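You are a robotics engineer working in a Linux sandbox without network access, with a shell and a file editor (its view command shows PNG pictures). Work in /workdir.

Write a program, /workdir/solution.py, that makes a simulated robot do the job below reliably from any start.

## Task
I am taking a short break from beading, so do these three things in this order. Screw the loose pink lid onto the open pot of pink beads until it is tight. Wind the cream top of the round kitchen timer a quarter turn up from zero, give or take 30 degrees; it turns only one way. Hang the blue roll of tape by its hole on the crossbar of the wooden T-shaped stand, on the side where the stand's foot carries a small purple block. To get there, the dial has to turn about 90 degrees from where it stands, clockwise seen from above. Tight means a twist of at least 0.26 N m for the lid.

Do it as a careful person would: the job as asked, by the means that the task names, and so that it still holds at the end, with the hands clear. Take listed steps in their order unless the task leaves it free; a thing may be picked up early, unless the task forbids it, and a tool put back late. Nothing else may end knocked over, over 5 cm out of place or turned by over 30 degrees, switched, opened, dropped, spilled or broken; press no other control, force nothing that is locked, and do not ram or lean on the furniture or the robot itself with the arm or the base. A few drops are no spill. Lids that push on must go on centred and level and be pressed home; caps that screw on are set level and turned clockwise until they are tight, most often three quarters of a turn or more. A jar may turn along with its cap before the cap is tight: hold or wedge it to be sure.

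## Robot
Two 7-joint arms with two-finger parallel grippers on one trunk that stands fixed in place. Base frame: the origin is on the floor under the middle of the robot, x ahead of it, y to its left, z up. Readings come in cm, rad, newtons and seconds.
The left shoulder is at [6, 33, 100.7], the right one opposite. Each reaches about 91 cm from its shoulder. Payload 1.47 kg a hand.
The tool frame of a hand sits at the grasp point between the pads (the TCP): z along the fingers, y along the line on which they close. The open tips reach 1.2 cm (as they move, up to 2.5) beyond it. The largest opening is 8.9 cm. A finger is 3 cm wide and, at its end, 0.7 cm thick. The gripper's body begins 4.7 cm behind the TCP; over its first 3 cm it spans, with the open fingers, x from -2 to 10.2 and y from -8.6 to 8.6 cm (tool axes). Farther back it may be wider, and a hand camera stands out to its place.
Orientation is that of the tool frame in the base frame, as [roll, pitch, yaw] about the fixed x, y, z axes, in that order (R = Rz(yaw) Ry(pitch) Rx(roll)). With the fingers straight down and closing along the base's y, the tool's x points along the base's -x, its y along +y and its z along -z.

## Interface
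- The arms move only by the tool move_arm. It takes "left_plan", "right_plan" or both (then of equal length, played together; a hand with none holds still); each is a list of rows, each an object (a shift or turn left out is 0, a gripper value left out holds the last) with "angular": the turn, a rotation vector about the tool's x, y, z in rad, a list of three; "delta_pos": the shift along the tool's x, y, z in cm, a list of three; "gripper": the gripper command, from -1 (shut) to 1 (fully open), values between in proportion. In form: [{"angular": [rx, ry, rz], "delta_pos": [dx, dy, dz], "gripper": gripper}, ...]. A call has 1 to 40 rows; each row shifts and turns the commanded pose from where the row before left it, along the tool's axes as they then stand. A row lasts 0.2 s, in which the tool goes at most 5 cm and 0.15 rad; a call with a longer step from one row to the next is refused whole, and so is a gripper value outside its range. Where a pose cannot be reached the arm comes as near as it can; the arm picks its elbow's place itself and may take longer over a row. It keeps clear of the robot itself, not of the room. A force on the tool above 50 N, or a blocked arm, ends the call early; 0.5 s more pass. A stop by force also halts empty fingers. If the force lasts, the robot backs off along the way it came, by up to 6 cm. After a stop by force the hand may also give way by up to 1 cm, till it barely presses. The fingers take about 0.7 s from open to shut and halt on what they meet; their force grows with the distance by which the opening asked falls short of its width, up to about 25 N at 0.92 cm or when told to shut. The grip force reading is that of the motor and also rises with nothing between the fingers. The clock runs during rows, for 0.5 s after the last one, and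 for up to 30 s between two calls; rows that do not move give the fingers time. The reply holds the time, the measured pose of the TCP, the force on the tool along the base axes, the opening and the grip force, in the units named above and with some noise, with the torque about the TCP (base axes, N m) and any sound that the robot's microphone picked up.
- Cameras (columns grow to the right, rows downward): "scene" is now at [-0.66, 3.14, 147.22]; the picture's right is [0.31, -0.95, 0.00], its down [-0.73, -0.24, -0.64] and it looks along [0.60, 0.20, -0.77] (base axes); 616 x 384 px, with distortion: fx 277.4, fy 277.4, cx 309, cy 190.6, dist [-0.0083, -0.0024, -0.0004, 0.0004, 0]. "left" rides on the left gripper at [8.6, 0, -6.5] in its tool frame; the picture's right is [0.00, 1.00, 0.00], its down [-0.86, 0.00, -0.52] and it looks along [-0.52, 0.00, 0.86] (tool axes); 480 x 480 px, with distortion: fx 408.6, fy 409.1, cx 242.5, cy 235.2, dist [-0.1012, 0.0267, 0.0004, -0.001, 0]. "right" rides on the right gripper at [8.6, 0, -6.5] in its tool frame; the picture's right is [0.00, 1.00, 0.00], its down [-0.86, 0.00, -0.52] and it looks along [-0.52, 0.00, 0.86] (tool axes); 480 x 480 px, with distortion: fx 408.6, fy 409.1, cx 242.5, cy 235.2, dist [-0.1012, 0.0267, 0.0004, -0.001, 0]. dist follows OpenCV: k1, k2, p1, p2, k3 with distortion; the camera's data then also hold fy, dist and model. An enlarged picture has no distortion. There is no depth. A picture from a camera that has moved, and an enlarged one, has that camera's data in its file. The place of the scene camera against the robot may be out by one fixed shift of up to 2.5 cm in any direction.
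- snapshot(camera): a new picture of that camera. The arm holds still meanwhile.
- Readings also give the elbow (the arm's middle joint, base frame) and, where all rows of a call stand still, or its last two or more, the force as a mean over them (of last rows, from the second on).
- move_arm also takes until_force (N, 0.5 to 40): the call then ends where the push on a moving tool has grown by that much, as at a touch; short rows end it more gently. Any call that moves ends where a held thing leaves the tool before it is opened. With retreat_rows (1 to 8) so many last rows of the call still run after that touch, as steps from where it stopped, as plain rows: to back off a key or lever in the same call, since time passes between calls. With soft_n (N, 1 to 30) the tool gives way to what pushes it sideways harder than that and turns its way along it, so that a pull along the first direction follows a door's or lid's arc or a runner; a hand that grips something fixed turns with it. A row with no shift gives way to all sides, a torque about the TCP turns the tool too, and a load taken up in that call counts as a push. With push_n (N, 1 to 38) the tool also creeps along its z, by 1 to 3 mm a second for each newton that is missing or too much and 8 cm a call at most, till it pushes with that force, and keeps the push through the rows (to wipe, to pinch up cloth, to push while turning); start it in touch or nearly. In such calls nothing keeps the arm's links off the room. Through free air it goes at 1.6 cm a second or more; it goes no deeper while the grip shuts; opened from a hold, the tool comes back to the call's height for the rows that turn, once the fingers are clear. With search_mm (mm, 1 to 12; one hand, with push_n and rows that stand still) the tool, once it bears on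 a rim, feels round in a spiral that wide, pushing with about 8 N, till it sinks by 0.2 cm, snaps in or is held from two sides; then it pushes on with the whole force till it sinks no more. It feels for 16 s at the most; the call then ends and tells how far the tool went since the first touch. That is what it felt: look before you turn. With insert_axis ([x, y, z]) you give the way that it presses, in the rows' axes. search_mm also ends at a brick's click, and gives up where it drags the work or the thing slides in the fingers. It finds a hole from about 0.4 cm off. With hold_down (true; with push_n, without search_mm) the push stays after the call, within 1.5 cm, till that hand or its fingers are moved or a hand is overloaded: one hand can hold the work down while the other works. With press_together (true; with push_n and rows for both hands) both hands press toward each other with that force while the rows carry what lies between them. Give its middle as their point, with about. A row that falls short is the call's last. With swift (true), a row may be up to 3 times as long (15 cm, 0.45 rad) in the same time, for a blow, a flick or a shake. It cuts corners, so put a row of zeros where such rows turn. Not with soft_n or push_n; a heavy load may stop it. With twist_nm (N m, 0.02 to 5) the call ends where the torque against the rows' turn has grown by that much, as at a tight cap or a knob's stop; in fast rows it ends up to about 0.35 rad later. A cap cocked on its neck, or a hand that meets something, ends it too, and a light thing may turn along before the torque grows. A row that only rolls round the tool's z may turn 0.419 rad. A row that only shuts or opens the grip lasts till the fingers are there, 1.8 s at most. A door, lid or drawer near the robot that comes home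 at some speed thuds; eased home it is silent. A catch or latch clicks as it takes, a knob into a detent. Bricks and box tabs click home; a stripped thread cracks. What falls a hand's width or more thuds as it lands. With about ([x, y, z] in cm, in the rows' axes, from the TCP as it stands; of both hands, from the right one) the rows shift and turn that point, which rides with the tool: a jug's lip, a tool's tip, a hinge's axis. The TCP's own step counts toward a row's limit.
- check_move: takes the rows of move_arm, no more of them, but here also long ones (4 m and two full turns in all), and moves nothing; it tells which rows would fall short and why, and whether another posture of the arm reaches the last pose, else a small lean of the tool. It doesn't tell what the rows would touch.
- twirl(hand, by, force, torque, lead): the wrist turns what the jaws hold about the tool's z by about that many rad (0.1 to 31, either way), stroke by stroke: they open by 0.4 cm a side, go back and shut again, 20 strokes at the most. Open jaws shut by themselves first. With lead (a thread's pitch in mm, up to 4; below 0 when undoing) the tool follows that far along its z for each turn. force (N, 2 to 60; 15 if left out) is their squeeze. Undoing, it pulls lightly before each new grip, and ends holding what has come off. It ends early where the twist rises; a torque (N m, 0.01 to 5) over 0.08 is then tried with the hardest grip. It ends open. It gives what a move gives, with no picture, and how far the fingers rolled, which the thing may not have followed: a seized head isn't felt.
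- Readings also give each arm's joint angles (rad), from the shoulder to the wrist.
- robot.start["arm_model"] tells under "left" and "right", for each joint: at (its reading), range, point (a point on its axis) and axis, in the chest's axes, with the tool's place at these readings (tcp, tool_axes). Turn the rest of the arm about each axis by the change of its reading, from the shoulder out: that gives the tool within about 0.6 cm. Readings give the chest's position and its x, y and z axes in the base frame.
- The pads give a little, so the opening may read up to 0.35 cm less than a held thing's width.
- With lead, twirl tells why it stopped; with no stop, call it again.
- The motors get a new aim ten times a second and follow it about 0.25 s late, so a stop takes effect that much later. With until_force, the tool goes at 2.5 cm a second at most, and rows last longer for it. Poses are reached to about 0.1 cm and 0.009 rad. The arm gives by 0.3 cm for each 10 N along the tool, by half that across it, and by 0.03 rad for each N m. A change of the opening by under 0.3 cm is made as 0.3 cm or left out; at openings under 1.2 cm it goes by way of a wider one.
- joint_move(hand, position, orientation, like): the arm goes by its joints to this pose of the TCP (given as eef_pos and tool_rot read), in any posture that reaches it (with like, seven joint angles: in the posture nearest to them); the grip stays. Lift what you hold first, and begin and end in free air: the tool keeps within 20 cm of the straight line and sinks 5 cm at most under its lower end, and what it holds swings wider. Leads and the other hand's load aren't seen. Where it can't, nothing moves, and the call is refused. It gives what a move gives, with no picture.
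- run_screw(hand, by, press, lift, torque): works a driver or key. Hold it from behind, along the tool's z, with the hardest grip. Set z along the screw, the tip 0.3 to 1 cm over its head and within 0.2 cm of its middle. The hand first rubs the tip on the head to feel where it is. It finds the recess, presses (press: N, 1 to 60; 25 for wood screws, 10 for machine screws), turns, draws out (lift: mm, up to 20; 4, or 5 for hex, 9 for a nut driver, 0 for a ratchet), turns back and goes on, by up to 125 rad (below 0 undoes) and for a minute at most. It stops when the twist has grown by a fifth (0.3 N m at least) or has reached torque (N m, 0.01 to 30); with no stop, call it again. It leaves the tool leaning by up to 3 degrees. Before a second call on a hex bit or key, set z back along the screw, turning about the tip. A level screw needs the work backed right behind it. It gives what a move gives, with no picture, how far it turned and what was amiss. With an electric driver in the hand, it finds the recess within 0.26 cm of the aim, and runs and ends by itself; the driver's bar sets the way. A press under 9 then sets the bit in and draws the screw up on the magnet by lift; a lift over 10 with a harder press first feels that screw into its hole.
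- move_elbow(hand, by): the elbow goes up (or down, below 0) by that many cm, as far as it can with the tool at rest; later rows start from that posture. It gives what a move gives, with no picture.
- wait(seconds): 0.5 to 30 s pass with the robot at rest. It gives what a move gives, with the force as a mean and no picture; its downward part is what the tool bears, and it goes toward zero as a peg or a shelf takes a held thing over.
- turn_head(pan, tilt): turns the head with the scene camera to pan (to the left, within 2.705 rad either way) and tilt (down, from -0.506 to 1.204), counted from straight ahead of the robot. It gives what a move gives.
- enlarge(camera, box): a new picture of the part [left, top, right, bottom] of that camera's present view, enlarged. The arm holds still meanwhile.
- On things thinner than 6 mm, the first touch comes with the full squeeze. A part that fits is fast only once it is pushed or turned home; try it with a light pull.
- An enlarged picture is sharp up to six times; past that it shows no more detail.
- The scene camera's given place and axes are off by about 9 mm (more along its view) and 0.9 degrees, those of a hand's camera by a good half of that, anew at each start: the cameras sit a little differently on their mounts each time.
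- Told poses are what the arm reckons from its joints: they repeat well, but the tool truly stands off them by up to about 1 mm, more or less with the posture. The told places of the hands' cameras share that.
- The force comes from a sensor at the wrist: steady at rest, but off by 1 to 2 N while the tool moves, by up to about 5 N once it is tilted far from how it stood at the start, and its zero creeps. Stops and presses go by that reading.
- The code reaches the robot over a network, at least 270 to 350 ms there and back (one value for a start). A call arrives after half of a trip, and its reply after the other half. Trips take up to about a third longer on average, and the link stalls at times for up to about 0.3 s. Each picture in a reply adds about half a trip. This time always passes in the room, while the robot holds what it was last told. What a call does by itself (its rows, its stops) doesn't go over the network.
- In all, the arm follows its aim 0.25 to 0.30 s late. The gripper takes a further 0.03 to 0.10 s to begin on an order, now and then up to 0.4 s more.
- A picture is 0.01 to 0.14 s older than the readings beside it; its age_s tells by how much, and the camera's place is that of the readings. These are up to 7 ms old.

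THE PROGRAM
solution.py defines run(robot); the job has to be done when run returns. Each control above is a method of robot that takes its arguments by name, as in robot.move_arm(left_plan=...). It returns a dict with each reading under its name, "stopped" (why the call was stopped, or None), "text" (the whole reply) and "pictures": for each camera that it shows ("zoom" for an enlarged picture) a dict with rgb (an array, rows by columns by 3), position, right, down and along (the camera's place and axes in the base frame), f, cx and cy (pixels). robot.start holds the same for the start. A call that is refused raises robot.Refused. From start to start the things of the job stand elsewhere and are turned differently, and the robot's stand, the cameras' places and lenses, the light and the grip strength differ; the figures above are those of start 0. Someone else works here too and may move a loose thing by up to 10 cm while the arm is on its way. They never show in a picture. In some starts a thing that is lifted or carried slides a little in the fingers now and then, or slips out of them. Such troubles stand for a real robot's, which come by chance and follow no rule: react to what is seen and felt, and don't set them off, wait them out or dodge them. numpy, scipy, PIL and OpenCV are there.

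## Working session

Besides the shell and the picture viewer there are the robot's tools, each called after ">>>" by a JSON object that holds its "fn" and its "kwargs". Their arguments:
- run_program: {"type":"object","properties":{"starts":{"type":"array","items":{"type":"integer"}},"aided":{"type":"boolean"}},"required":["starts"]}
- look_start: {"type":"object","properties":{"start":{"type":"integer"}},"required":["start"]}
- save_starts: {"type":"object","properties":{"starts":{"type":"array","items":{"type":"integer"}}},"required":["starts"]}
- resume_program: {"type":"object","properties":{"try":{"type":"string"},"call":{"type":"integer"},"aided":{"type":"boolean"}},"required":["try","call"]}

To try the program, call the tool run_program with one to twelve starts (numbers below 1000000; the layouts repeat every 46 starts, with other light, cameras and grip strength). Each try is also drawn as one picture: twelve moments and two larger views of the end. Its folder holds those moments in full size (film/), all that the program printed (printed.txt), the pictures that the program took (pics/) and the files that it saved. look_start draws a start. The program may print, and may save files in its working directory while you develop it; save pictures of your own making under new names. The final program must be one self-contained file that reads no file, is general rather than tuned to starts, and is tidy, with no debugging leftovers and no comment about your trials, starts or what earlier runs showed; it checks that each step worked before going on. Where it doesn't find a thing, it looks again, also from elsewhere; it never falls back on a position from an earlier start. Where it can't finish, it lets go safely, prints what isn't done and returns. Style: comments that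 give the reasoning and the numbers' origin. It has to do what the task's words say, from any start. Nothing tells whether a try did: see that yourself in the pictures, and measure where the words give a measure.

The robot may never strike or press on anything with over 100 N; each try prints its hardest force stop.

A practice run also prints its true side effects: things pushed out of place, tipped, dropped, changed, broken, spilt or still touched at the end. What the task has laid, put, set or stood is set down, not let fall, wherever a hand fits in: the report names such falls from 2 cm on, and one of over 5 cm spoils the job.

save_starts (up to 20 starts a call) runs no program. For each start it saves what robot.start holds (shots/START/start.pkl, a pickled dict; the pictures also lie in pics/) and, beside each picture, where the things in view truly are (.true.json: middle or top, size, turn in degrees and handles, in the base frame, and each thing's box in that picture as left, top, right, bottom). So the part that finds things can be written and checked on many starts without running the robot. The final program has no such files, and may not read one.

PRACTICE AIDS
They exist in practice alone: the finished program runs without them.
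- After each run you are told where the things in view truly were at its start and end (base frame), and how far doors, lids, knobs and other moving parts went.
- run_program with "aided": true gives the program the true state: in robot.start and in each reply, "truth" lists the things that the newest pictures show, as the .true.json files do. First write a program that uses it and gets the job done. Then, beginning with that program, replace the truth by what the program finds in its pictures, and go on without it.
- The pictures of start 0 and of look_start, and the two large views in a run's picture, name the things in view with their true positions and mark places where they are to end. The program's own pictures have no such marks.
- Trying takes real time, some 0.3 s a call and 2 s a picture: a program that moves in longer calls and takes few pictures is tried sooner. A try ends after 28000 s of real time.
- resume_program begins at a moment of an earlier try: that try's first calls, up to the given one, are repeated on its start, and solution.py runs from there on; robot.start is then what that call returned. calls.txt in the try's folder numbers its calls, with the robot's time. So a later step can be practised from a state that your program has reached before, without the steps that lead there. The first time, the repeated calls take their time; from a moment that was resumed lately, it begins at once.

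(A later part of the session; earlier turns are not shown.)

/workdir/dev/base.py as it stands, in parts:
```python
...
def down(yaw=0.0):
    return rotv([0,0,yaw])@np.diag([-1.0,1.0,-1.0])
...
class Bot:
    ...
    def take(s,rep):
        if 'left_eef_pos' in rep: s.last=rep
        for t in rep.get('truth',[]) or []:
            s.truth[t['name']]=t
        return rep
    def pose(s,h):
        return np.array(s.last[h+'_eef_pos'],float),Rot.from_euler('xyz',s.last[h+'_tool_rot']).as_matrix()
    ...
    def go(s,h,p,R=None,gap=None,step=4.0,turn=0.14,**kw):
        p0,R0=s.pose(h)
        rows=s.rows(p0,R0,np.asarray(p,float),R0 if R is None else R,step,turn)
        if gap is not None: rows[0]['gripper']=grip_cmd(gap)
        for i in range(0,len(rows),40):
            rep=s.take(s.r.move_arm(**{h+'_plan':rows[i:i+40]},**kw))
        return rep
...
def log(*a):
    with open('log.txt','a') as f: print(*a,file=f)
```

```bash
cd /workdir/runs; d=$(ls -d 0* | tail -1); echo $d; cut -c1-230 $d/log.txt
```

```text
013_start0
touch 15.6 [56.71, -10.96, 82.81] [-3.138, 0.002, -3.14] F [0.3, -0.1, 0.2] T [0.04, -0.01, 0.0] gap 4.92 24.9 ["stopped in row 9 (right hand): the force on the tool changed by as much as was asked; the commanded pose now lies on 
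turn 20.5 [57.14, -10.89, 82.56] [-3.135, -0.009, -0.52] F [0.6, 0.1, 13.1] T [-0.09, 0.09, 0.03] gap 4.92 25.0 
{'name': 'lid', 'centre': [57.1, -10.9, 80.8], 'size': [4.9, 4.9, 1.2], 'yaw': 60.0, 'tilt': 1, 'foot_top_z': [80.2, 81.5]} {'name': 'pink bead pot', 'centre': [57.1, -10.9, 78.0], 'size': [5.2, 5.2, 6.0], 'yaw': -117.0, 'tilt': 0
open 22.9 [57.12, -10.91, 82.57] [-3.136, -0.007, -0.522] F [0.0, 0.0, 0.1] T [0.0, 0.0, 0.0] gap 6.23 0.1 
[ 57.77362751 -11.28891902  82.47284617]
moved 24.6 [57.34, -11.38, 81.6] [3.134, 0.353, -0.527] F [0.0, -0.1, -0.1] T [0.03, 0.03, 0.0] gap 6.23 0.0 
moved 26.0 [57.83, -11.32, 82.41] [3.134, 0.353, -0.527] F [0.0, -0.1, -0.1] T [0.02, 0.02, 0.01] gap 6.23 0.1 
regrip 28.1 [57.79, -11.31, 82.42] [3.141, 0.349, -0.525] F [0.1, -0.1, -0.1] T [0.02, 0.03, 0.01] gap 4.92 24.6 
pre 33.9 [53.68, -4.82, 80.44] [-3.14, -1.187, -1.044] F [-0.2, 0.4, 0.4] T [0.02, 0.0, 0.0] gap 6.99 0.1 
every row is in reach
at 38.2 [56.43, -9.72, 78.15] [3.141, -1.187, -1.044] F [-0.1, 0.2, 0.3] T [0.02, 0.0, 0.01] gap 6.99 0.0 
hold 40.1 [56.38, -9.7, 78.13] [3.14, -1.187, -1.042] F [-0.9, 0.2, 0.6] T [0.03, 0.01, 0.04] gap 5.17 24.9 
    40.1 [57.8, -11.31, 82.42] [3.141, 0.349, -0.525] F [0.4, 0.0, -0.2] T [0.02, -0.01, 0.0] gap 4.92 25.0 
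turn 43.0 [57.75, -11.39, 82.41] [3.141, 0.347, -0.698] F [-0.7, -0.8, 0.1] T [0.01, 0.0, 0.05] gap 4.92 25.1  [0.04, 0.05, 0.0]
turn 44.7 [57.65, -11.48, 82.41] [3.136, 0.349, -0.873] F [-0.8, -0.8, 0.2] T [0.05, -0.06, 0.03] gap 4.92 24.9  [0.02, 0.13, 0.03]
turn 46.5 [57.54, -11.54, 82.41] [3.14, 0.347, -1.044] F [-1.4, -0.9, 0.2] T [0.02, 0.0, 0.03] gap 4.92 24.9  [0.04, 0.09, 0.03]
turn 48.2 [57.39, -11.66, 82.39] [-3.14, 0.353, -1.222] F [-1.0, -0.4, 0.0] T [-0.11, -0.11, 0.04] gap 4.92 25.1  [0.14, 0.12, -0.02]
turn 50.0 [57.29, -11.68, 82.39] [-3.141, 0.349, -1.393] F [-1.3, -0.2, 0.0] T [0.02, -0.08, 0.03] gap 4.92 24.8  [0.02, 0.13, -0.02]
turn 51.7 [57.11, -11.66, 82.41] [-3.14, 0.347, -1.562] F [-1.5, -0.8, 0.1] T [0.01, -0.11, 0.2] gap 4.92 24.7  [0.0, 0.07, -0.19]
moved 56.6 [57.82, -11.27, 82.57] [-3.138, 0.347, -0.526] F [0.0, -0.1, 0.3] T [0.03, 0.01, 0.01] gap 6.23 0.1 
regrip 59.6 [57.73, -11.27, 82.44] [-3.138, 0.349, -0.525] F [0.6, 0.3, -0.1] T [0.08, -0.02, -0.01] gap 4.88 24.5 
turn 61.4 [57.58, -11.41, 82.45] [-3.14, 0.347, -0.686] F [0.6, 0.0, -0.4] T [0.13, -0.04, 0.38] gap 4.88 24.9  [-0.06, 0.0, -0.34]
turn 63.2 [57.53, -11.44, 82.44] [-3.138, 0.347, -0.854] F [-0.1, -0.7, 0.1] T [0.08, -0.07, 0.47] gap 4.88 24.4  [0.02, 0.07, -0.45]
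turn 64.9 [57.36, -11.43, 82.43] [3.14, 0.354, -1.026] F [-2.2, 1.2, 0.5] T [0.2, -0.05, 0.6] gap 4.88 24.6  [-0.05, 0.12, -0.57]
{'name': 'lid', 'centre': [56.9, -10.8, 80.8], 'size': [4.9, 4.9, 1.2], 'yaw': -27.0, 'tilt': 1, 'foot_top_z': [80.1, 81.4]} {'name': 'pink bead pot', 'centre': [56.9, -10.8, 78.0], 'size': [5.2, 5.2, 6.0], 'yaw': -126.0, 'tilt': 
```

```bash
cd /workdir; ls; ls dev runs shots; cat dev/base.py dev/kin.py
```

```text
dev
pics
runs
shots
solution.py
start0
dev:
base.py
e1.py
e2.py
e3.py
e4.py
e5.py
e6.py
grid.py
kin.py
t1.py
t2.py

runs:
002_start1
003_start0
004_start0
005_start0
006_start10
006_start12
006_start18
006_start4
006_start5
006_start7
007_start46
007_start47
007_start49
007_start50
007_start51
007_start52
007_start54
007_start55
007_start57
007_start58
007_start61
007_start63
008_start0
009_start0
010_start0
011_start0
012_start0
013_start0

shots:
0
1
10
11
12
13
14
15
16
17
18
19
2
3
4
5
6
7
8
9
import math
import numpy as np
import cv2
from scipy.spatial.transform import Rotation as Rot

UP = np.array([0.0, 0.0, 1.0])
def unit(v):
    v=np.asarray(v,float); return v/np.linalg.norm(v)
def rotv(v): return Rot.from_rotvec(np.asarray(v,float)).as_matrix()
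def logm(R): return Rot.from_matrix(R).as_rotvec()
def down(yaw=0.0):
    return rotv([0,0,yaw])@np.diag([-1.0,1.0,-1.0])
def tip_reach(gap):
    y=3.546-(8.9-gap)/2
    return 1.2+math.sqrt(5.5**2-y*y)-4.204
def grip_cmd(gap): return float(np.clip(2*gap/8.9-1,-1,1))

class Bot:
    def __init__(s,robot):
        s.r=robot; s.last=robot.start; s.truth={}
        s.take(robot.start)
    def take(s,rep):
        if 'left_eef_pos' in rep: s.last=rep
        for t in rep.get('truth',[]) or []:
            s.truth[t['name']]=t
        return rep
    def pose(s,h):
        return np.array(s.last[h+'_eef_pos'],float),Rot.from_euler('xyz',s.last[h+'_tool_rot']).as_matrix()
    def rows(s,p0,R0,p1,R1,step=4.0,turn=0.14):
        w=logm(R0.T@R1); n=max(1,math.ceil(np.linalg.norm(p1-p0)/step),math.ceil(np.linalg.norm(w)/turn))
        out=[];R=R0
        for i in range(n):
            out.append({'delta_pos':(R.T@(p1-p0)/n).tolist(),'angular':(w/n).tolist()})
            R=R@rotv(w/n)
        return out
    def go(s,h,p,R=None,gap=None,step=4.0,turn=0.14,**kw):
        p0,R0=s.pose(h)
        rows=s.rows(p0,R0,np.asarray(p,float),R0 if R is None else R,step,turn)
        if gap is not None: rows[0]['gripper']=grip_cmd(gap)
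        for i in range(0,len(rows),40):
            rep=s.take(s.r.move_arm(**{h+'_plan':rows[i:i+40]},**kw))
        return rep
    def grip(s,h,gap):
        return s.take(s.r.move_arm(**{h+'_plan':[{'gripper':grip_cmd(gap)}]}))
    def show(s,tag,h,rep=None,*more):
        r=rep or s.last
        extra=[l for l in r['text'].split('\n') if not l.startswith(('left_','right_','time_s','chest','head','left joints','right joints'))]
        log(tag,r['time_s'],r[h+'_eef_pos'],r[h+'_tool_rot'],'F',r[h+'_ft_force'],'T',r[h+'_torque'],'gap',r[h+'_finger_gap'],r[h+'_grasp_force'],extra or '',*more)
def log(*a):
    with open('log.txt','a') as f: print(*a,file=f)
class Kin:
    def __init__(s,start,h):
        m=start['arm_model'][h]
        C=np.array(start['chest axes'],float).T; c=np.array(start['chest position'],float)
        s.at=np.array(m['at']); s.lo,s.hi=np.array(m['range']).T
        s.pt=np.array(m['point'])@C.T+c
        ax=np.array(m['axis'])@C.T; s.ax=ax/np.linalg.norm(ax,axis=1)[:,None]
        s.K=[np.array([[0,-a[2],a[1]],[a[2],0,-a[0]],[-a[1],a[0],0]]) for a in s.ax]
        s.K2=[k@k for k in s.K]
        s.tcp=C@np.array(m['tcp'])+c
        s.R=Rot.from_matrix(C@np.array(m['tool_axes']).T).as_matrix()
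    def fk(s,q):
        R=np.eye(3);t=np.zeros(3);P=np.zeros((7,3));A=np.zeros((7,3))
        for i in range(7):
            P[i]=R@s.pt[i]+t;A[i]=R@s.ax[i]
            d=q[i]-s.at[i]
            R=R@(np.eye(3)+math.sin(d)*s.K[i]+(1-math.cos(d))*s.K2[i])
            t=P[i]-R@s.pt[i]
        return R@s.tcp+t,R@s.R,P,A
    def ik(s,p,R,q0,margin=0.05,iters=80):
        q=np.clip(np.array(q0,float),s.lo+margin,s.hi-margin)
        for it in range(iters):
            t,Rq,P,A=s.fk(q)
            e=np.r_[(p-t)/30,logm(R@Rq.T)]
            if np.linalg.norm(e)<1e-3: return q
            J=np.vstack([np.cross(A,t-P).T/30,A.T])
            for _ in range(2):
                dq=J.T@np.linalg.solve(J@J.T+1e-3*np.eye(6),e)
                stuck=((q<=s.lo+margin)&(dq<0))|((q>=s.hi-margin)&(dq>0))
                if not stuck.any(): break
                J[:,stuck]=0
            q=np.clip(q+dq*min(1,0.4/max(1e-9,np.abs(dq).max())),s.lo+margin,s.hi-margin)
        return None
def frame(z,x):
    z=unit(z);x=unit(np.asarray(x,float)-z*np.dot(x,z));return np.array([x,np.cross(z,x),z]).T
```

```bash
cd /workdir; cat dev/e5.py; cat dev/e6.py; ls shots/0 shots/0/pics; cat shots/0/pics/*scene*.true.json | head -c 6000
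```

```text
def jm(b,h,K,q):
    p,R,_,_=K.fk(q)
    b.take(b.r.joint_move(hand=h,position=p.tolist(),orientation=Rot.from_matrix(R).as_euler('xyz').tolist(),like=[float(x) for x in q]))
def spin(b,h,c,ang,n,still=0,**kw):
    p,R=b.pose(h); rows=[]
    for i in range(n):
        Q=rotv([0,0,ang/n]); p1=c+Q@(p-c); R1=Q@R
        rows+=b.rows(p,R,p1,R1); p,R=p1,R1
    return b.take(b.r.move_arm(**{h+'_plan':rows+[{}]*still},**kw))
def run(robot):
    b=Bot(robot); h='right'; K=Kin(robot.start,'left')
    lid=np.array(b.truth['lid']['centre']); pot=np.array(b.truth['pink bead pot']['centre'])
    b.go('left',[40,35,108],down())
    b.go(h,[lid[0],lid[1],86],down(0),gap=7)
    b.go(h,[lid[0],lid[1],75+tip_reach(4.9)+0.1],down(0))
    b.grip(h,0); b.go(h,[lid[0],lid[1],85],down(0))
    b.go(h,[pot[0]-0.05,pot[1],85],down(0)); b.go(h,[pot[0]-0.05,pot[1],84],down(0))
    b.go(h,[pot[0]-0.05,pot[1],81],down(0),step=0.2,until_force=3); b.show('touch',h)
    b.take(robot.move_arm(right_plan=[{'angular':[0,0,math.radians(210)/20]}]*20,push_n=14)); b.show('turn',h)
    b.take(robot.snapshot(camera=h)); log(b.truth['lid'],b.truth['pink bead pot'])
    pot=np.array(b.truth['pink bead pot']['centre'])
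    a=math.radians(-60);t=math.radians(22)
    u=np.array([math.cos(a),math.sin(a),0])
    c=np.array([pot[0],pot[1],b.pose(h)[0][2]-tip_reach(4.9)+0.05])
    def turner(psi):
        v=rotv([0,0,psi])@u; s=math.radians(20)
        z=-UP*math.cos(s)-v*math.sin(s); return c-tip_reach(4.9)*z,frame(z,v)
    b.grip(h,6.2); b.show('open',h); log(turner(math.radians(30))[0]); b.go(h,*turner(math.radians(30)),step=0.5); b.show('moved',h); b.go(h,*turner(math.radians(30)),step=0.5); b.show('moved',h); b.grip(h,0); b.show('regrip',h)
    z=u*math.cos(t)-UP*math.sin(t)
    R=frame(z,UP);p=np.array([pot[0],pot[1],77.6])-1.5*z
    pre=p-8*z+3*UP
    q=K.ik(pre,R,[0.97,0.81,-0.41,2.02,2.71,1.19,-2.72])
    q0=np.array(b.last['left_joint angles'])
    jm(b,'left',K,q)
    b.go('left',p-6*z,R,gap=7); b.show('pre','left'); b.take(robot.snapshot(camera='left'))
    p0,R0=b.pose('left'); log(robot.check_move(left_plan=b.rows(p0,R0,p,R,step=1))['text'])
    b.go('left',p,R,step=1,until_force=6); b.show('at','left')
    b.grip('left',0); b.show('hold','left'); b.show('   ',h); b.take(robot.snapshot(camera='left'))
    b.take(robot.enlarge(camera='scene',box=[340,130,500,250]))
    for k in range(3):
        for i in range(6):
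            spin(b,h,c,-math.radians(10),2,2); b.show('turn',h,None,b.last['left_torque'])
            if b.last['right_torque'][2]>0.5: break
        else:
            b.grip(h,6.2); b.go(h,*turner(0),step=0.5);b.go(h,*turner(math.radians(30)),step=0.5); b.show('moved',h); b.go(h,*turner(math.radians(30)),step=0.5); b.grip(h,0); b.show('regrip',h)
            continue
        break
    b.take(robot.snapshot(camera=h)); log(b.truth['lid'],b.truth['pink bead pot'])
def jm(b,h,K,q):
    p,R,_,_=K.fk(q)
    b.take(b.r.joint_move(hand=h,position=p.tolist(),orientation=Rot.from_matrix(R).as_euler('xyz').tolist(),like=[float(x) for x in q])); b.show('jm',h,None,np.round(q,2),b.last[h+'_joint angles'])
def run(robot):
    b=Bot(robot); h='right'; K=Kin(robot.start,'left')
    b.go('left',[40,35,108],down()); b.go(h,[56,-30,95],down(-math.radians(150)),gap=4.9); b.go('left',[48,30,108],down())
    a=math.radians(-60);t=math.radians(-25)
    z=np.array([math.cos(a)*math.cos(t),math.sin(a)*math.cos(t),-math.sin(t)])
    R=frame(z,UP)
    q=K.ik(np.array([42,-3,102.]),R,[0.97,0.81,-0.41,2.02,2.71,1.19,-2.72])
    q0=np.array(b.last['left_joint angles'])
    for f in (.25,.5,.75,1): jm(b,'left',K,q0+(q-q0)*f)
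    b.take(robot.snapshot(camera='left')); b.show('side',h)
    b.go(h,[56,-30,95],down(-math.radians(240))); b.take(robot.snapshot(camera='left')); b.show('back',h)
shots/0:
pics
start.pkl

shots/0/pics:
000_left.json
000_left.png
000_left.true.json
000_right.json
000_right.png
000_right.true.json
000_scene.json
000_scene.png
000_scene.true.json
{"time_s": 0.0, "things": [{"name": "pink bead pot", "centre": [56.8, -11.0, 78.0], "size": [5.2, 5.2, 6.0], "yaw": -99.0, "tilt": 0, "foot_top_z": [75.0, 81.0], "box": [407, 201, 428, 223]}, {"name": "dial", "centre": [78.0, -23.6, 79.8], "moves": "turns", "axis": [0.0, 0.0, -1.0], "pivot": [78.0, -23.6, 78.9], "now": 0.0, "shut_open": [0.0, 355.0], "box": [457, 161, 469, 175]}, {"name": "masking tape", "centre": [55.3, 37.9, 76.2], "size": [11.2, 11.2, 2.5], "yaw": 43.0, "tilt": 0, "foot_top_z": [75.0, 77.5], "box": [253, 168, 286, 197]}, {"name": "stand's bar", "top": [70.7, 18.2, 92.8], "size": [6.0, 1.2], "yaw": -126.0}, {"name": "lid", "centre": [58.0, -20.0, 75.6], "size": [4.9, 4.9, 1.2], "yaw": -90.0, "tilt": 0, "foot_top_z": [75.0, 76.2], "box": [437, 213, 454, 228]}]}
```

View /workdir/start0/pics/000_scene.png

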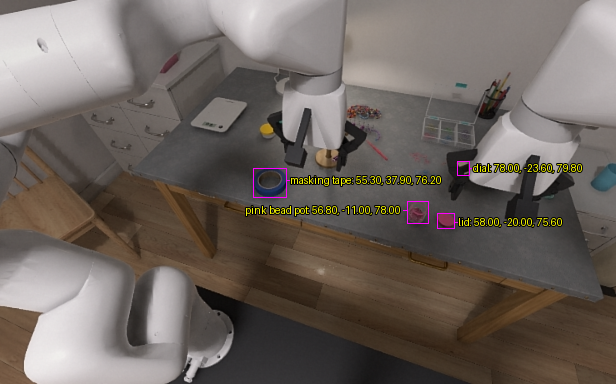

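```bash
cd /workdir; cat dev/grid.py; ls runs/003_start0 runs/003_start0/pics; cat runs/003_start0/calls.txt | head -50; cat dev/e1.py; python3 - <<'E'
import json
for s in range(20):
    T={}
    for c in ('scene','left','right'):
        for t in json.load(open(f'shots/{s}/pics/000_{c}.true.json'))['things']:
            T[t['name']]=t
    print(s,{k:(v.get('centre') or v.get('top'))[:2]+([v['yaw']] if 'bar' in k else []) for k,v in T.items()})
E
```

```text
import cv2,numpy as np,glob,json,re
from scipy.spatial.transform import Rotation as Rot
L=[l for l in open('log.txt') if l.startswith(('side','back'))]
out=[]
for f,l,ax in zip(sorted(glob.glob('pics/*left.png'))[1:],L,(0,1)):
    p,r=[np.array(eval(x)) for x in re.findall(r'\[[^\]]*\]',l)[:2]]
    R=Rot.from_euler('xyz',r).as_matrix(); c=json.load(open(f[:-3]+'json')); im=cv2.imread(f)
    S=20
    u,v=np.meshgrid(np.arange(-13,13,1/S),np.arange(-24,4,1/S))
    P=p+u[...,None]*R[:,ax]+v[...,None]*R[:,2]
    d=(P-c['position'])@np.array([c['right'],c['down'],c['along']]).T
    K=np.array([[c['f'],0,c['cx']],[0,c['fy'],c['cy']],[0,0,1]])
    px=cv2.projectPoints(d.reshape(-1,3),np.zeros(3),np.zeros(3),K,np.array(c['dist']))[0].reshape(*u.shape,2).astype(np.float32)
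    o=cv2.remap(im,px[...,0],px[...,1],cv2.INTER_CUBIC); o=(255*(o/255.)**0.7).astype(np.uint8)
    for x in range(-12,13,2): cv2.line(o,((x+13)*S,0),((x+13)*S,999),(0,160,0),1); cv2.putText(o,str(x),((x+13)*S,12),0,0.4,(0,0,255),1)
    for x in range(-24,4,2): cv2.line(o,(0,(x+24)*S),(999,(x+24)*S),(0,160,0),1); cv2.putText(o,str(x),(0,(x+24)*S),0,0.4,(0,0,255),1)
    out.append(o); print((np.array(c['position'])-p)@R)
cv2.imwrite('/workdir/pics/a.png',np.hstack(out))
runs/003_start0:
calls.txt
film
film.png
pics
printed.txt
solution.py

runs/003_start0/pics:
000_left.json
000_left.png
000_right.json
000_right.png
000_scene.json
000_scene.png
002_right.json
002_right.png
005_right.json
005_right.png
007_right.json
007_right.png
011_right.json
011_right.png
015_right.json
015_right.png
016_zoom.json
016_zoom.png
018_right.json
018_right.png
020_zoom.json
020_zoom.png
1 2.8 s move_arm
2 3.2 s snapshot
3 5.3 s move_arm
4 5.7 s snapshot
5 9.2 s move_arm
6 9.6 s snapshot
7 11.3 s move_arm
8 13.4 s move_arm
9 13.8 s snapshot
10 15.6 s move_arm
11 18.9 s move_arm
12 19.3 s snapshot
13 19.9 s enlarge
14 23.6 s move_arm
15 23.9 s snapshot
16 24.5 s enlarge
17 26.1 s move_arm
18 27.5 s move_arm
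19 28.9 s move_arm
20 30.4 s move_arm
21 31.8 s move_arm
22 33.2 s move_arm
23 34.5 s move_arm
24 36.1 s move_arm
25 37.6 s move_arm
26 39.0 s move_arm
27 40.3 s move_arm
28 41.6 s move_arm
def run(robot):
    b=Bot(robot); h='right'
    print(robot.start['truth'])
    lid=np.array(b.truth['lid']['centre']); pot=np.array(b.truth['pink bead pot']['centre']); dial=np.array(b.truth['dial']['centre'])
    rep=b.go(h,[dial[0]-12,dial[1],90],down()); b.show('dial',h); print(rep['text'], list(rep))
    b.take(robot.snapshot(camera=h))
    b.go(h,[pot[0]-5,pot[1],86],down()); b.take(robot.snapshot(camera=h))
    b.go(h,[lid[0],lid[1],86],down(-math.pi/2),gap=7); b.show('over',h); b.take(robot.snapshot(camera=h))
    b.go(h,[lid[0],lid[1],75+tip_reach(4.9)+0.2],down(-math.pi/2)); b.show('down',h)
    b.grip(h,0); b.show('grip',h); b.take(robot.snapshot(camera=h))
    b.go(h,[lid[0],lid[1],87],down(-math.pi/2)); b.show('up',h)
    b.go(h,[pot[0],pot[1],85],down(0)); b.show('over pot',h); b.take(robot.snapshot(camera=h))
    b.take(robot.enlarge(camera='scene',box=[370,160,470,240]))
    b.go(h,[pot[0],pot[1],81],down(0),step=0.2,until_force=3); b.show('touch',h);b.take(robot.snapshot(camera=h))
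    b.take(robot.enlarge(camera='scene',box=[370,160,470,240]))
    for i in range(12):
        b.take(robot.move_arm(right_plan=[{'angular':[0,0,0.2]}]*2,push_n=6)); b.show('turn',h)
    print(b.truth)
0 {'pink bead pot': [56.8, -11.0], 'dial': [78.0, -23.6], 'masking tape': [55.3, 37.9], "stand's bar": [70.7, 18.2, -126.0], 'lid': [58.0, -20.0]}
1 {'pink bead pot': [67.0, -12.1], 'dial': [57.1, 0.8], 'masking tape': [54.9, 47.1], "stand's bar": [74.6, 25.9, 81.0]}
2 {'pink bead pot': [37.5, -14.1], 'dial': [68.7, -19.5], 'masking tape': [37.9, 28.6], "stand's bar": [52.4, 10.3, 135.0], 'bracelet stand': [56.0, 6.8], 'loom base': [52.8, 7.6], 'lid': [55.0, 29.5], 'C-clip': [59.8, 21.2], 'clip tub': [55.0, 29.5], 'loose blue loom band': [53.1, -32.9]}
3 {'pink bead pot': [43.9, -10.0], 'dial': [70.1, -11.7], 'masking tape': [33.9, 32.2], "stand's bar": [37.2, 1.7, -128.0], 'bracelet stand': [40.3, 5.7], 'loom base': [39.9, 2.4], 'lid': [33.0, -30.0], 'loose blue loom band': [53.1, -22.9], 'loom hook': [58.8, -4.2], 'loose pink loom band': [57.9, -22.9]}
4 {'pink bead pot': [65.4, -32.9], 'dial': [67.4, -6.2], 'masking tape': [60.8, 35.7], "stand's bar": [73.7, 14.0, -149.0], 'lid': [58.0, -25.0], 'kitchen timer': [67.4, -6.2]}
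5 {'pink bead pot': [57.1, -2.0], 'dial': [65.1, -32.4], 'masking tape': [61.3, 33.2], "stand's bar": [70.3, 18.5, 58.0], 'lid': [58.0, -30.0]}
6 {'pink bead pot': [77.8, -30.8], 'dial': [58.3, -10.7], 'masking tape': [53.1, 29.0], "stand's bar": [74.2, 15.6, 173.0], 'kitchen timer': [58.3, -10.7]}
7 {'pink bead pot': [54.7, -14.2], 'dial': [72.0, -9.7], 'masking tape': [59.1, 27.7], "stand's bar": [65.5, 5.2, -36.0], 'bracelet stand': [61.4, 8.1], 'lid': [53.0, -25.0], 'loom base': [64.7, 7.8], 'loose blue loom band': [69.4, -17.2]}
8 {'pink bead pot': [54.7, -32.9], 'dial': [67.8, -26.3], 'masking tape': [59.6, 44.5], "stand's bar": [58.6, 11.5, -168.0], 'bracelet stand': [63.5, 12.5], 'loom base': [61.1, 10.3]}
9 {'pink bead pot': [62.3, -23.2], 'dial': [57.4, -5.7], 'masking tape': [50.4, 37.1], "stand's bar": [55.1, 14.0, 120.0], 'bracelet stand': [57.6, 9.7], 'loom base': [54.8, 11.3], 'kitchen timer': [57.4, -5.7], 'orange pony bead': [74.4, -55.2], 'green pony bead': [74.1, -54.1], 'purple pony bead': [75.2, -52.3], 'white pony bead': [77.2, -56.6], 'bead tray': [76.0, -53.5], 'red pony bead': [77.1, -53.8], 'blue pony bead': [76.4, -50.8]}
10 {'pink bead pot': [48.1, -4.1], 'dial': [59.3, -10.9], 'masking tape': [64.9, 24.3], "stand's bar": [73.7, 4.9, -9.0], 'bracelet stand': [68.8, 5.7], 'kitchen timer': [59.3, -10.9], 'lid': [58.0, -30.0], 'loom base': [71.9, 6.9]}
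11 {'pink bead pot': [63.5, -38.8], 'dial': [59.4, -15.8], 'masking tape': [60.7, 32.2], "stand's bar": [77.8, 18.7, 100.0]}
12 {'pink bead pot': [53.8, -4.1], 'dial': [58.1, -16.8], 'masking tape': [56.2, 44.4], "stand's bar": [78.4, 14.8, -34.0], 'bracelet stand': [74.3, 17.6], 'kitchen timer': [58.1, -16.8], 'lid': [53.0, -30.0], 'loom base': [77.6, 17.4]}
13 {'pink bead pot': [66.0, -11.5], 'dial': [81.9, -33.8], 'masking tape': [56.8, 23.4], "stand's bar": [79.5, 8.8, 4.0], 'lid': [63.0, -30.0]}
14 {'pink bead pot': [53.2, -11.6], 'dial': [75.6, 12.9], 'masking tape': [45.5, 16.5], "stand's bar": [58.9, 17.6, 86.0], 'bracelet stand': [58.6, 12.6], 'lid': [53.0, -25.0], 'loom base': [57.1, 15.5], 'loose blue loom band': [73.1, -17.9], 'kitchen timer': [75.6, 12.9], 'tool drawer': [59.2, -23.0]}
15 {'pink bead pot': [65.7, -23.5], 'dial': [65.5, 6.5], 'masking tape': [48.1, 25.1], 'kitchen timer': [65.5, 6.5], 'bracelet stand': [75.8, 21.9], 'loom base': [73.9, 24.6]}
16 {'pink bead pot': [54.4, -13.3], 'dial': [59.7, 1.9], 'masking tape': [67.3, 29.9], "stand's bar": [82.5, 20.0, -84.0], 'kitchen timer': [59.7, 1.9], 'lid': [63.0, -25.0]}
17 {'pink bead pot': [58.0, 8.4], 'dial': [75.9, -30.0], 'masking tape': [67.3, 39.6], "stand's bar": [74.4, 22.2, 141.0], 'lid': [58.0, -25.0], 'loose blue loom band': [78.1, -17.9], 'loom base': [75.1, 19.5], 'bracelet stand': [78.3, 19.0], 'tool drawer': [64.2, -23.0]}
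18 {'pink bead pot': [66.3, -18.2], 'dial': [58.0, -1.8], 'masking tape': [66.2, 43.1], "stand's bar": [76.5, 22.2, 79.0], 'kitchen timer': [58.0, -1.8], 'lid': [58.0, -25.0], 'bracelet stand': [75.6, 17.3], 'loose blue loom band': [78.1, -17.9], 'loom base': [74.5, 20.4], 'tool drawer': [64.2, -23.0]}
19 {'pink bead pot': [56.5, -38.7], 'dial': [77.7, -26.4], 'masking tape': [52.0, 26.2], "stand's bar": [58.4, 2.8, 88.0], 'bracelet stand': [58.2, -2.2], 'loom base': [56.6, 0.7], 'lid': [58.0, -25.0], 'loose blue loom band': [74.9, -21.0], 'loom hook': [83.8, 0.8], 'kitchen timer': [77.7, -26.4]}
```

```bash
cd /workdir; python3 - <<'E'
import cv2,numpy as np
fs=['002_right','005_right','007_right','011_right','015_right','018_right']
ims=[cv2.imread(f'runs/003_start0/pics/{f}.png') for f in fs]
cv2.imwrite('pics/a.png',np.vstack([np.hstack(ims[:3]),np.hstack(ims[3:])]))
E
```

```text
(no output)
```

View /workdir/pics/a.png

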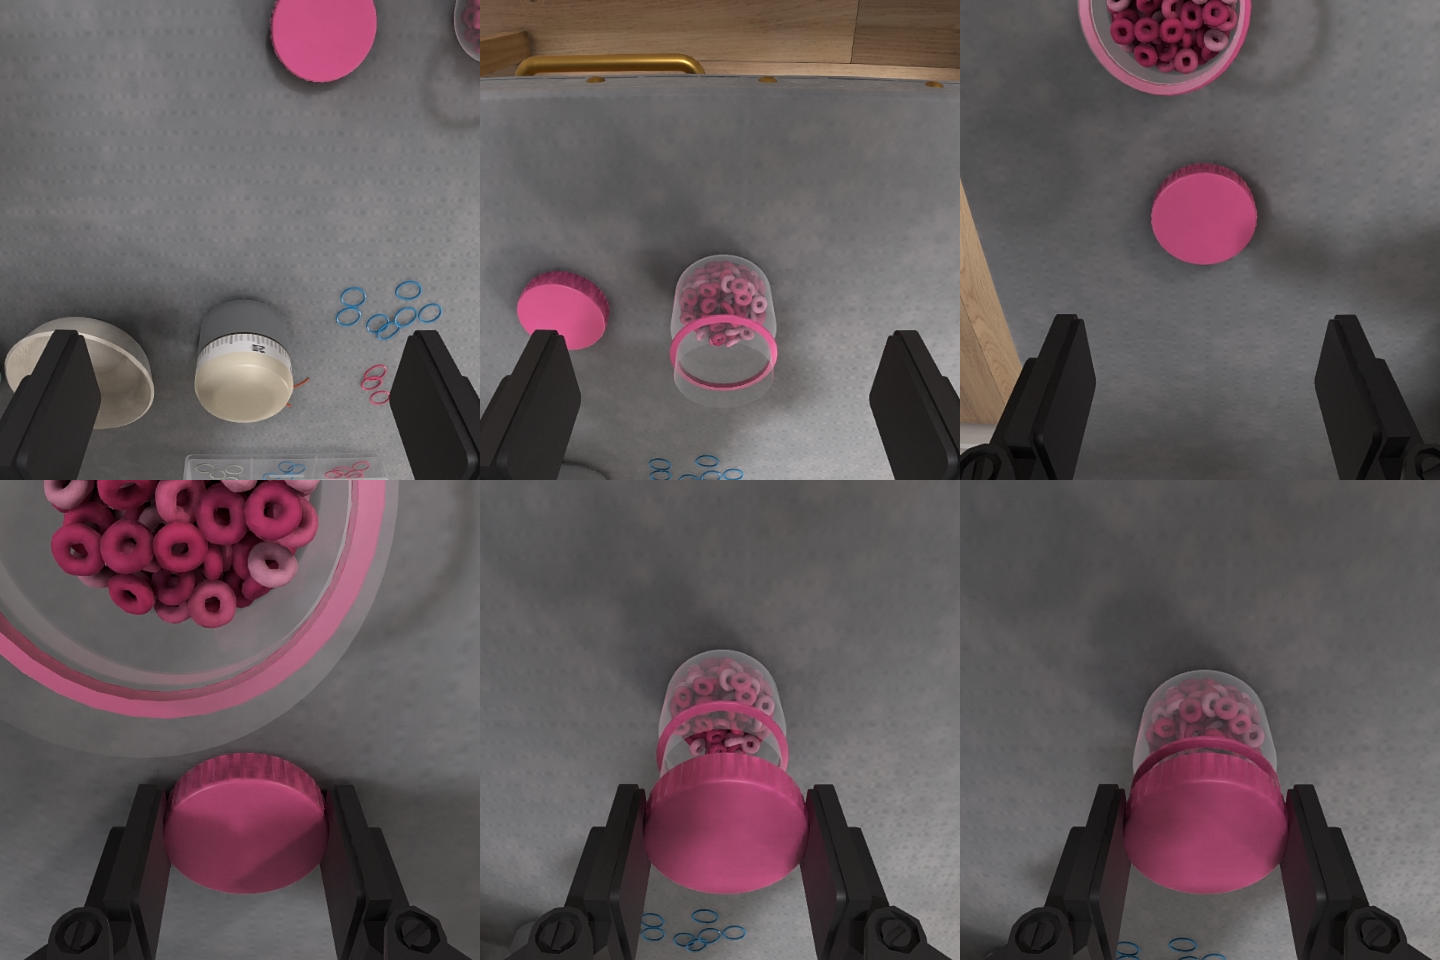

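```bash
cd /workdir; cat runs/013_start0/calls.txt | head -24; cat runs/012_start0/calls.txt | grep -B1 joint_move | head; python3 - <<'E'
import pickle,numpy as np
s=pickle.load(open('shots/0/start.pkl','rb'))
for h in ('left','right'):
    m=s['arm_model'][h]
    for k,v in m.items(): print(h,k,np.round(v,3).tolist())
for i in range(20):
    s=pickle.load(open(f'shots/{i}/start.pkl','rb'))
    print(i,s['left_eef_pos'],s['right_eef_pos'],s['right_joint angles'],s['head pan, tilt'],s['chest position'])
E
cat > dev/e7.py <<'E'
def run(robot):
    b=Bot(robot)
    for h,s in (('left',1),('right',-1)):
        p,R=b.pose(h)
        b.go(h,[p[0],p[1],112],R); log(h,b.last[h+'_joint angles'])
        b.go(h,[36,s*45,112],down(s*0.6)); log(h,b.last[h+'_joint angles'])
        b.go(h,[24,s*62,112],down(s*1.6)); log(h,b.last[h+'_joint angles'],b.last[h+'_elbow'],b.last[h+'_eef_pos'])
    b.take(robot.turn_head(pan=0,tilt=0.9))
    b.take(robot.snapshot(camera='scene'))
    b.take(robot.enlarge(camera='scene',box=[110,90,330,227]))
    b.take(robot.enlarge(camera='scene',box=[286,90,506,227]))
    import json
    json.dump(b.truth,open('truth.json','w'))
E
cat dev/base.py dev/kin.py dev/e7.py > solution.py
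```

```text
1 2.0 s move_arm
2 4.8 s move_arm
3 6.5 s move_arm
4 8.6 s move_arm
5 10.1 s move_arm
6 11.8 s move_arm
7 13.0 s move_arm
8 15.6 s move_arm
9 20.5 s move_arm
10 20.9 s snapshot
11 22.9 s move_arm
12 24.6 s move_arm
13 26.0 s move_arm
14 28.1 s move_arm
15 32.5 s joint_move
16 33.9 s move_arm
17 34.3 s snapshot
18 34.8 s check_move
19 38.2 s move_arm
20 40.1 s move_arm
21 40.5 s snapshot
22 41.0 s enlarge
23 43.0 s move_arm
24 44.7 s move_arm
13 26.7 s move_arm
14 31.0 s joint_move
left at [1.058, -0.464, -0.386, 1.997, -0.169, 1.578, -2.433]
left range [[-3.054, 3.054], [-2.025, 2.059], [-3.054, 3.054], [-0.052, 3.159], [-3.054, 3.054], [-1.658, 3.107], [-3.054, 3.054]]
left point [[6.0, 33.0, 0.0], [6.0, 33.0, 0.0], [-0.43, 44.43, 26.2], [3.43, 41.6, 28.38], [30.23, 20.34, 36.27], [30.23, 20.34, 36.27], [36.0, 15.39, 26.57]]
left axis [[0.0, 0.0, -1.0], [0.872, 0.49, 0.0], [0.219, -0.39, -0.894], [0.642, 0.748, -0.168], [-0.759, 0.651, -0.007], [0.651, 0.759, 0.0], [0.0, -0.0, 1.0]]Traceback (most recent call last):
  File "<stdin>", line 5, in <module>
    return _wrapfunc(a, 'round', decimals=decimals, out=out)
    return _wrapit(obj, method, *args, **kwds)
    result = getattr(arr, method)(*args, **kwds)
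numpy._core._exceptions._UFuncOutputCastingError: Cannot cast ufunc 'multiply' output from dtype('float64') to dtype('bool') with casting rule 'same_kind'
```

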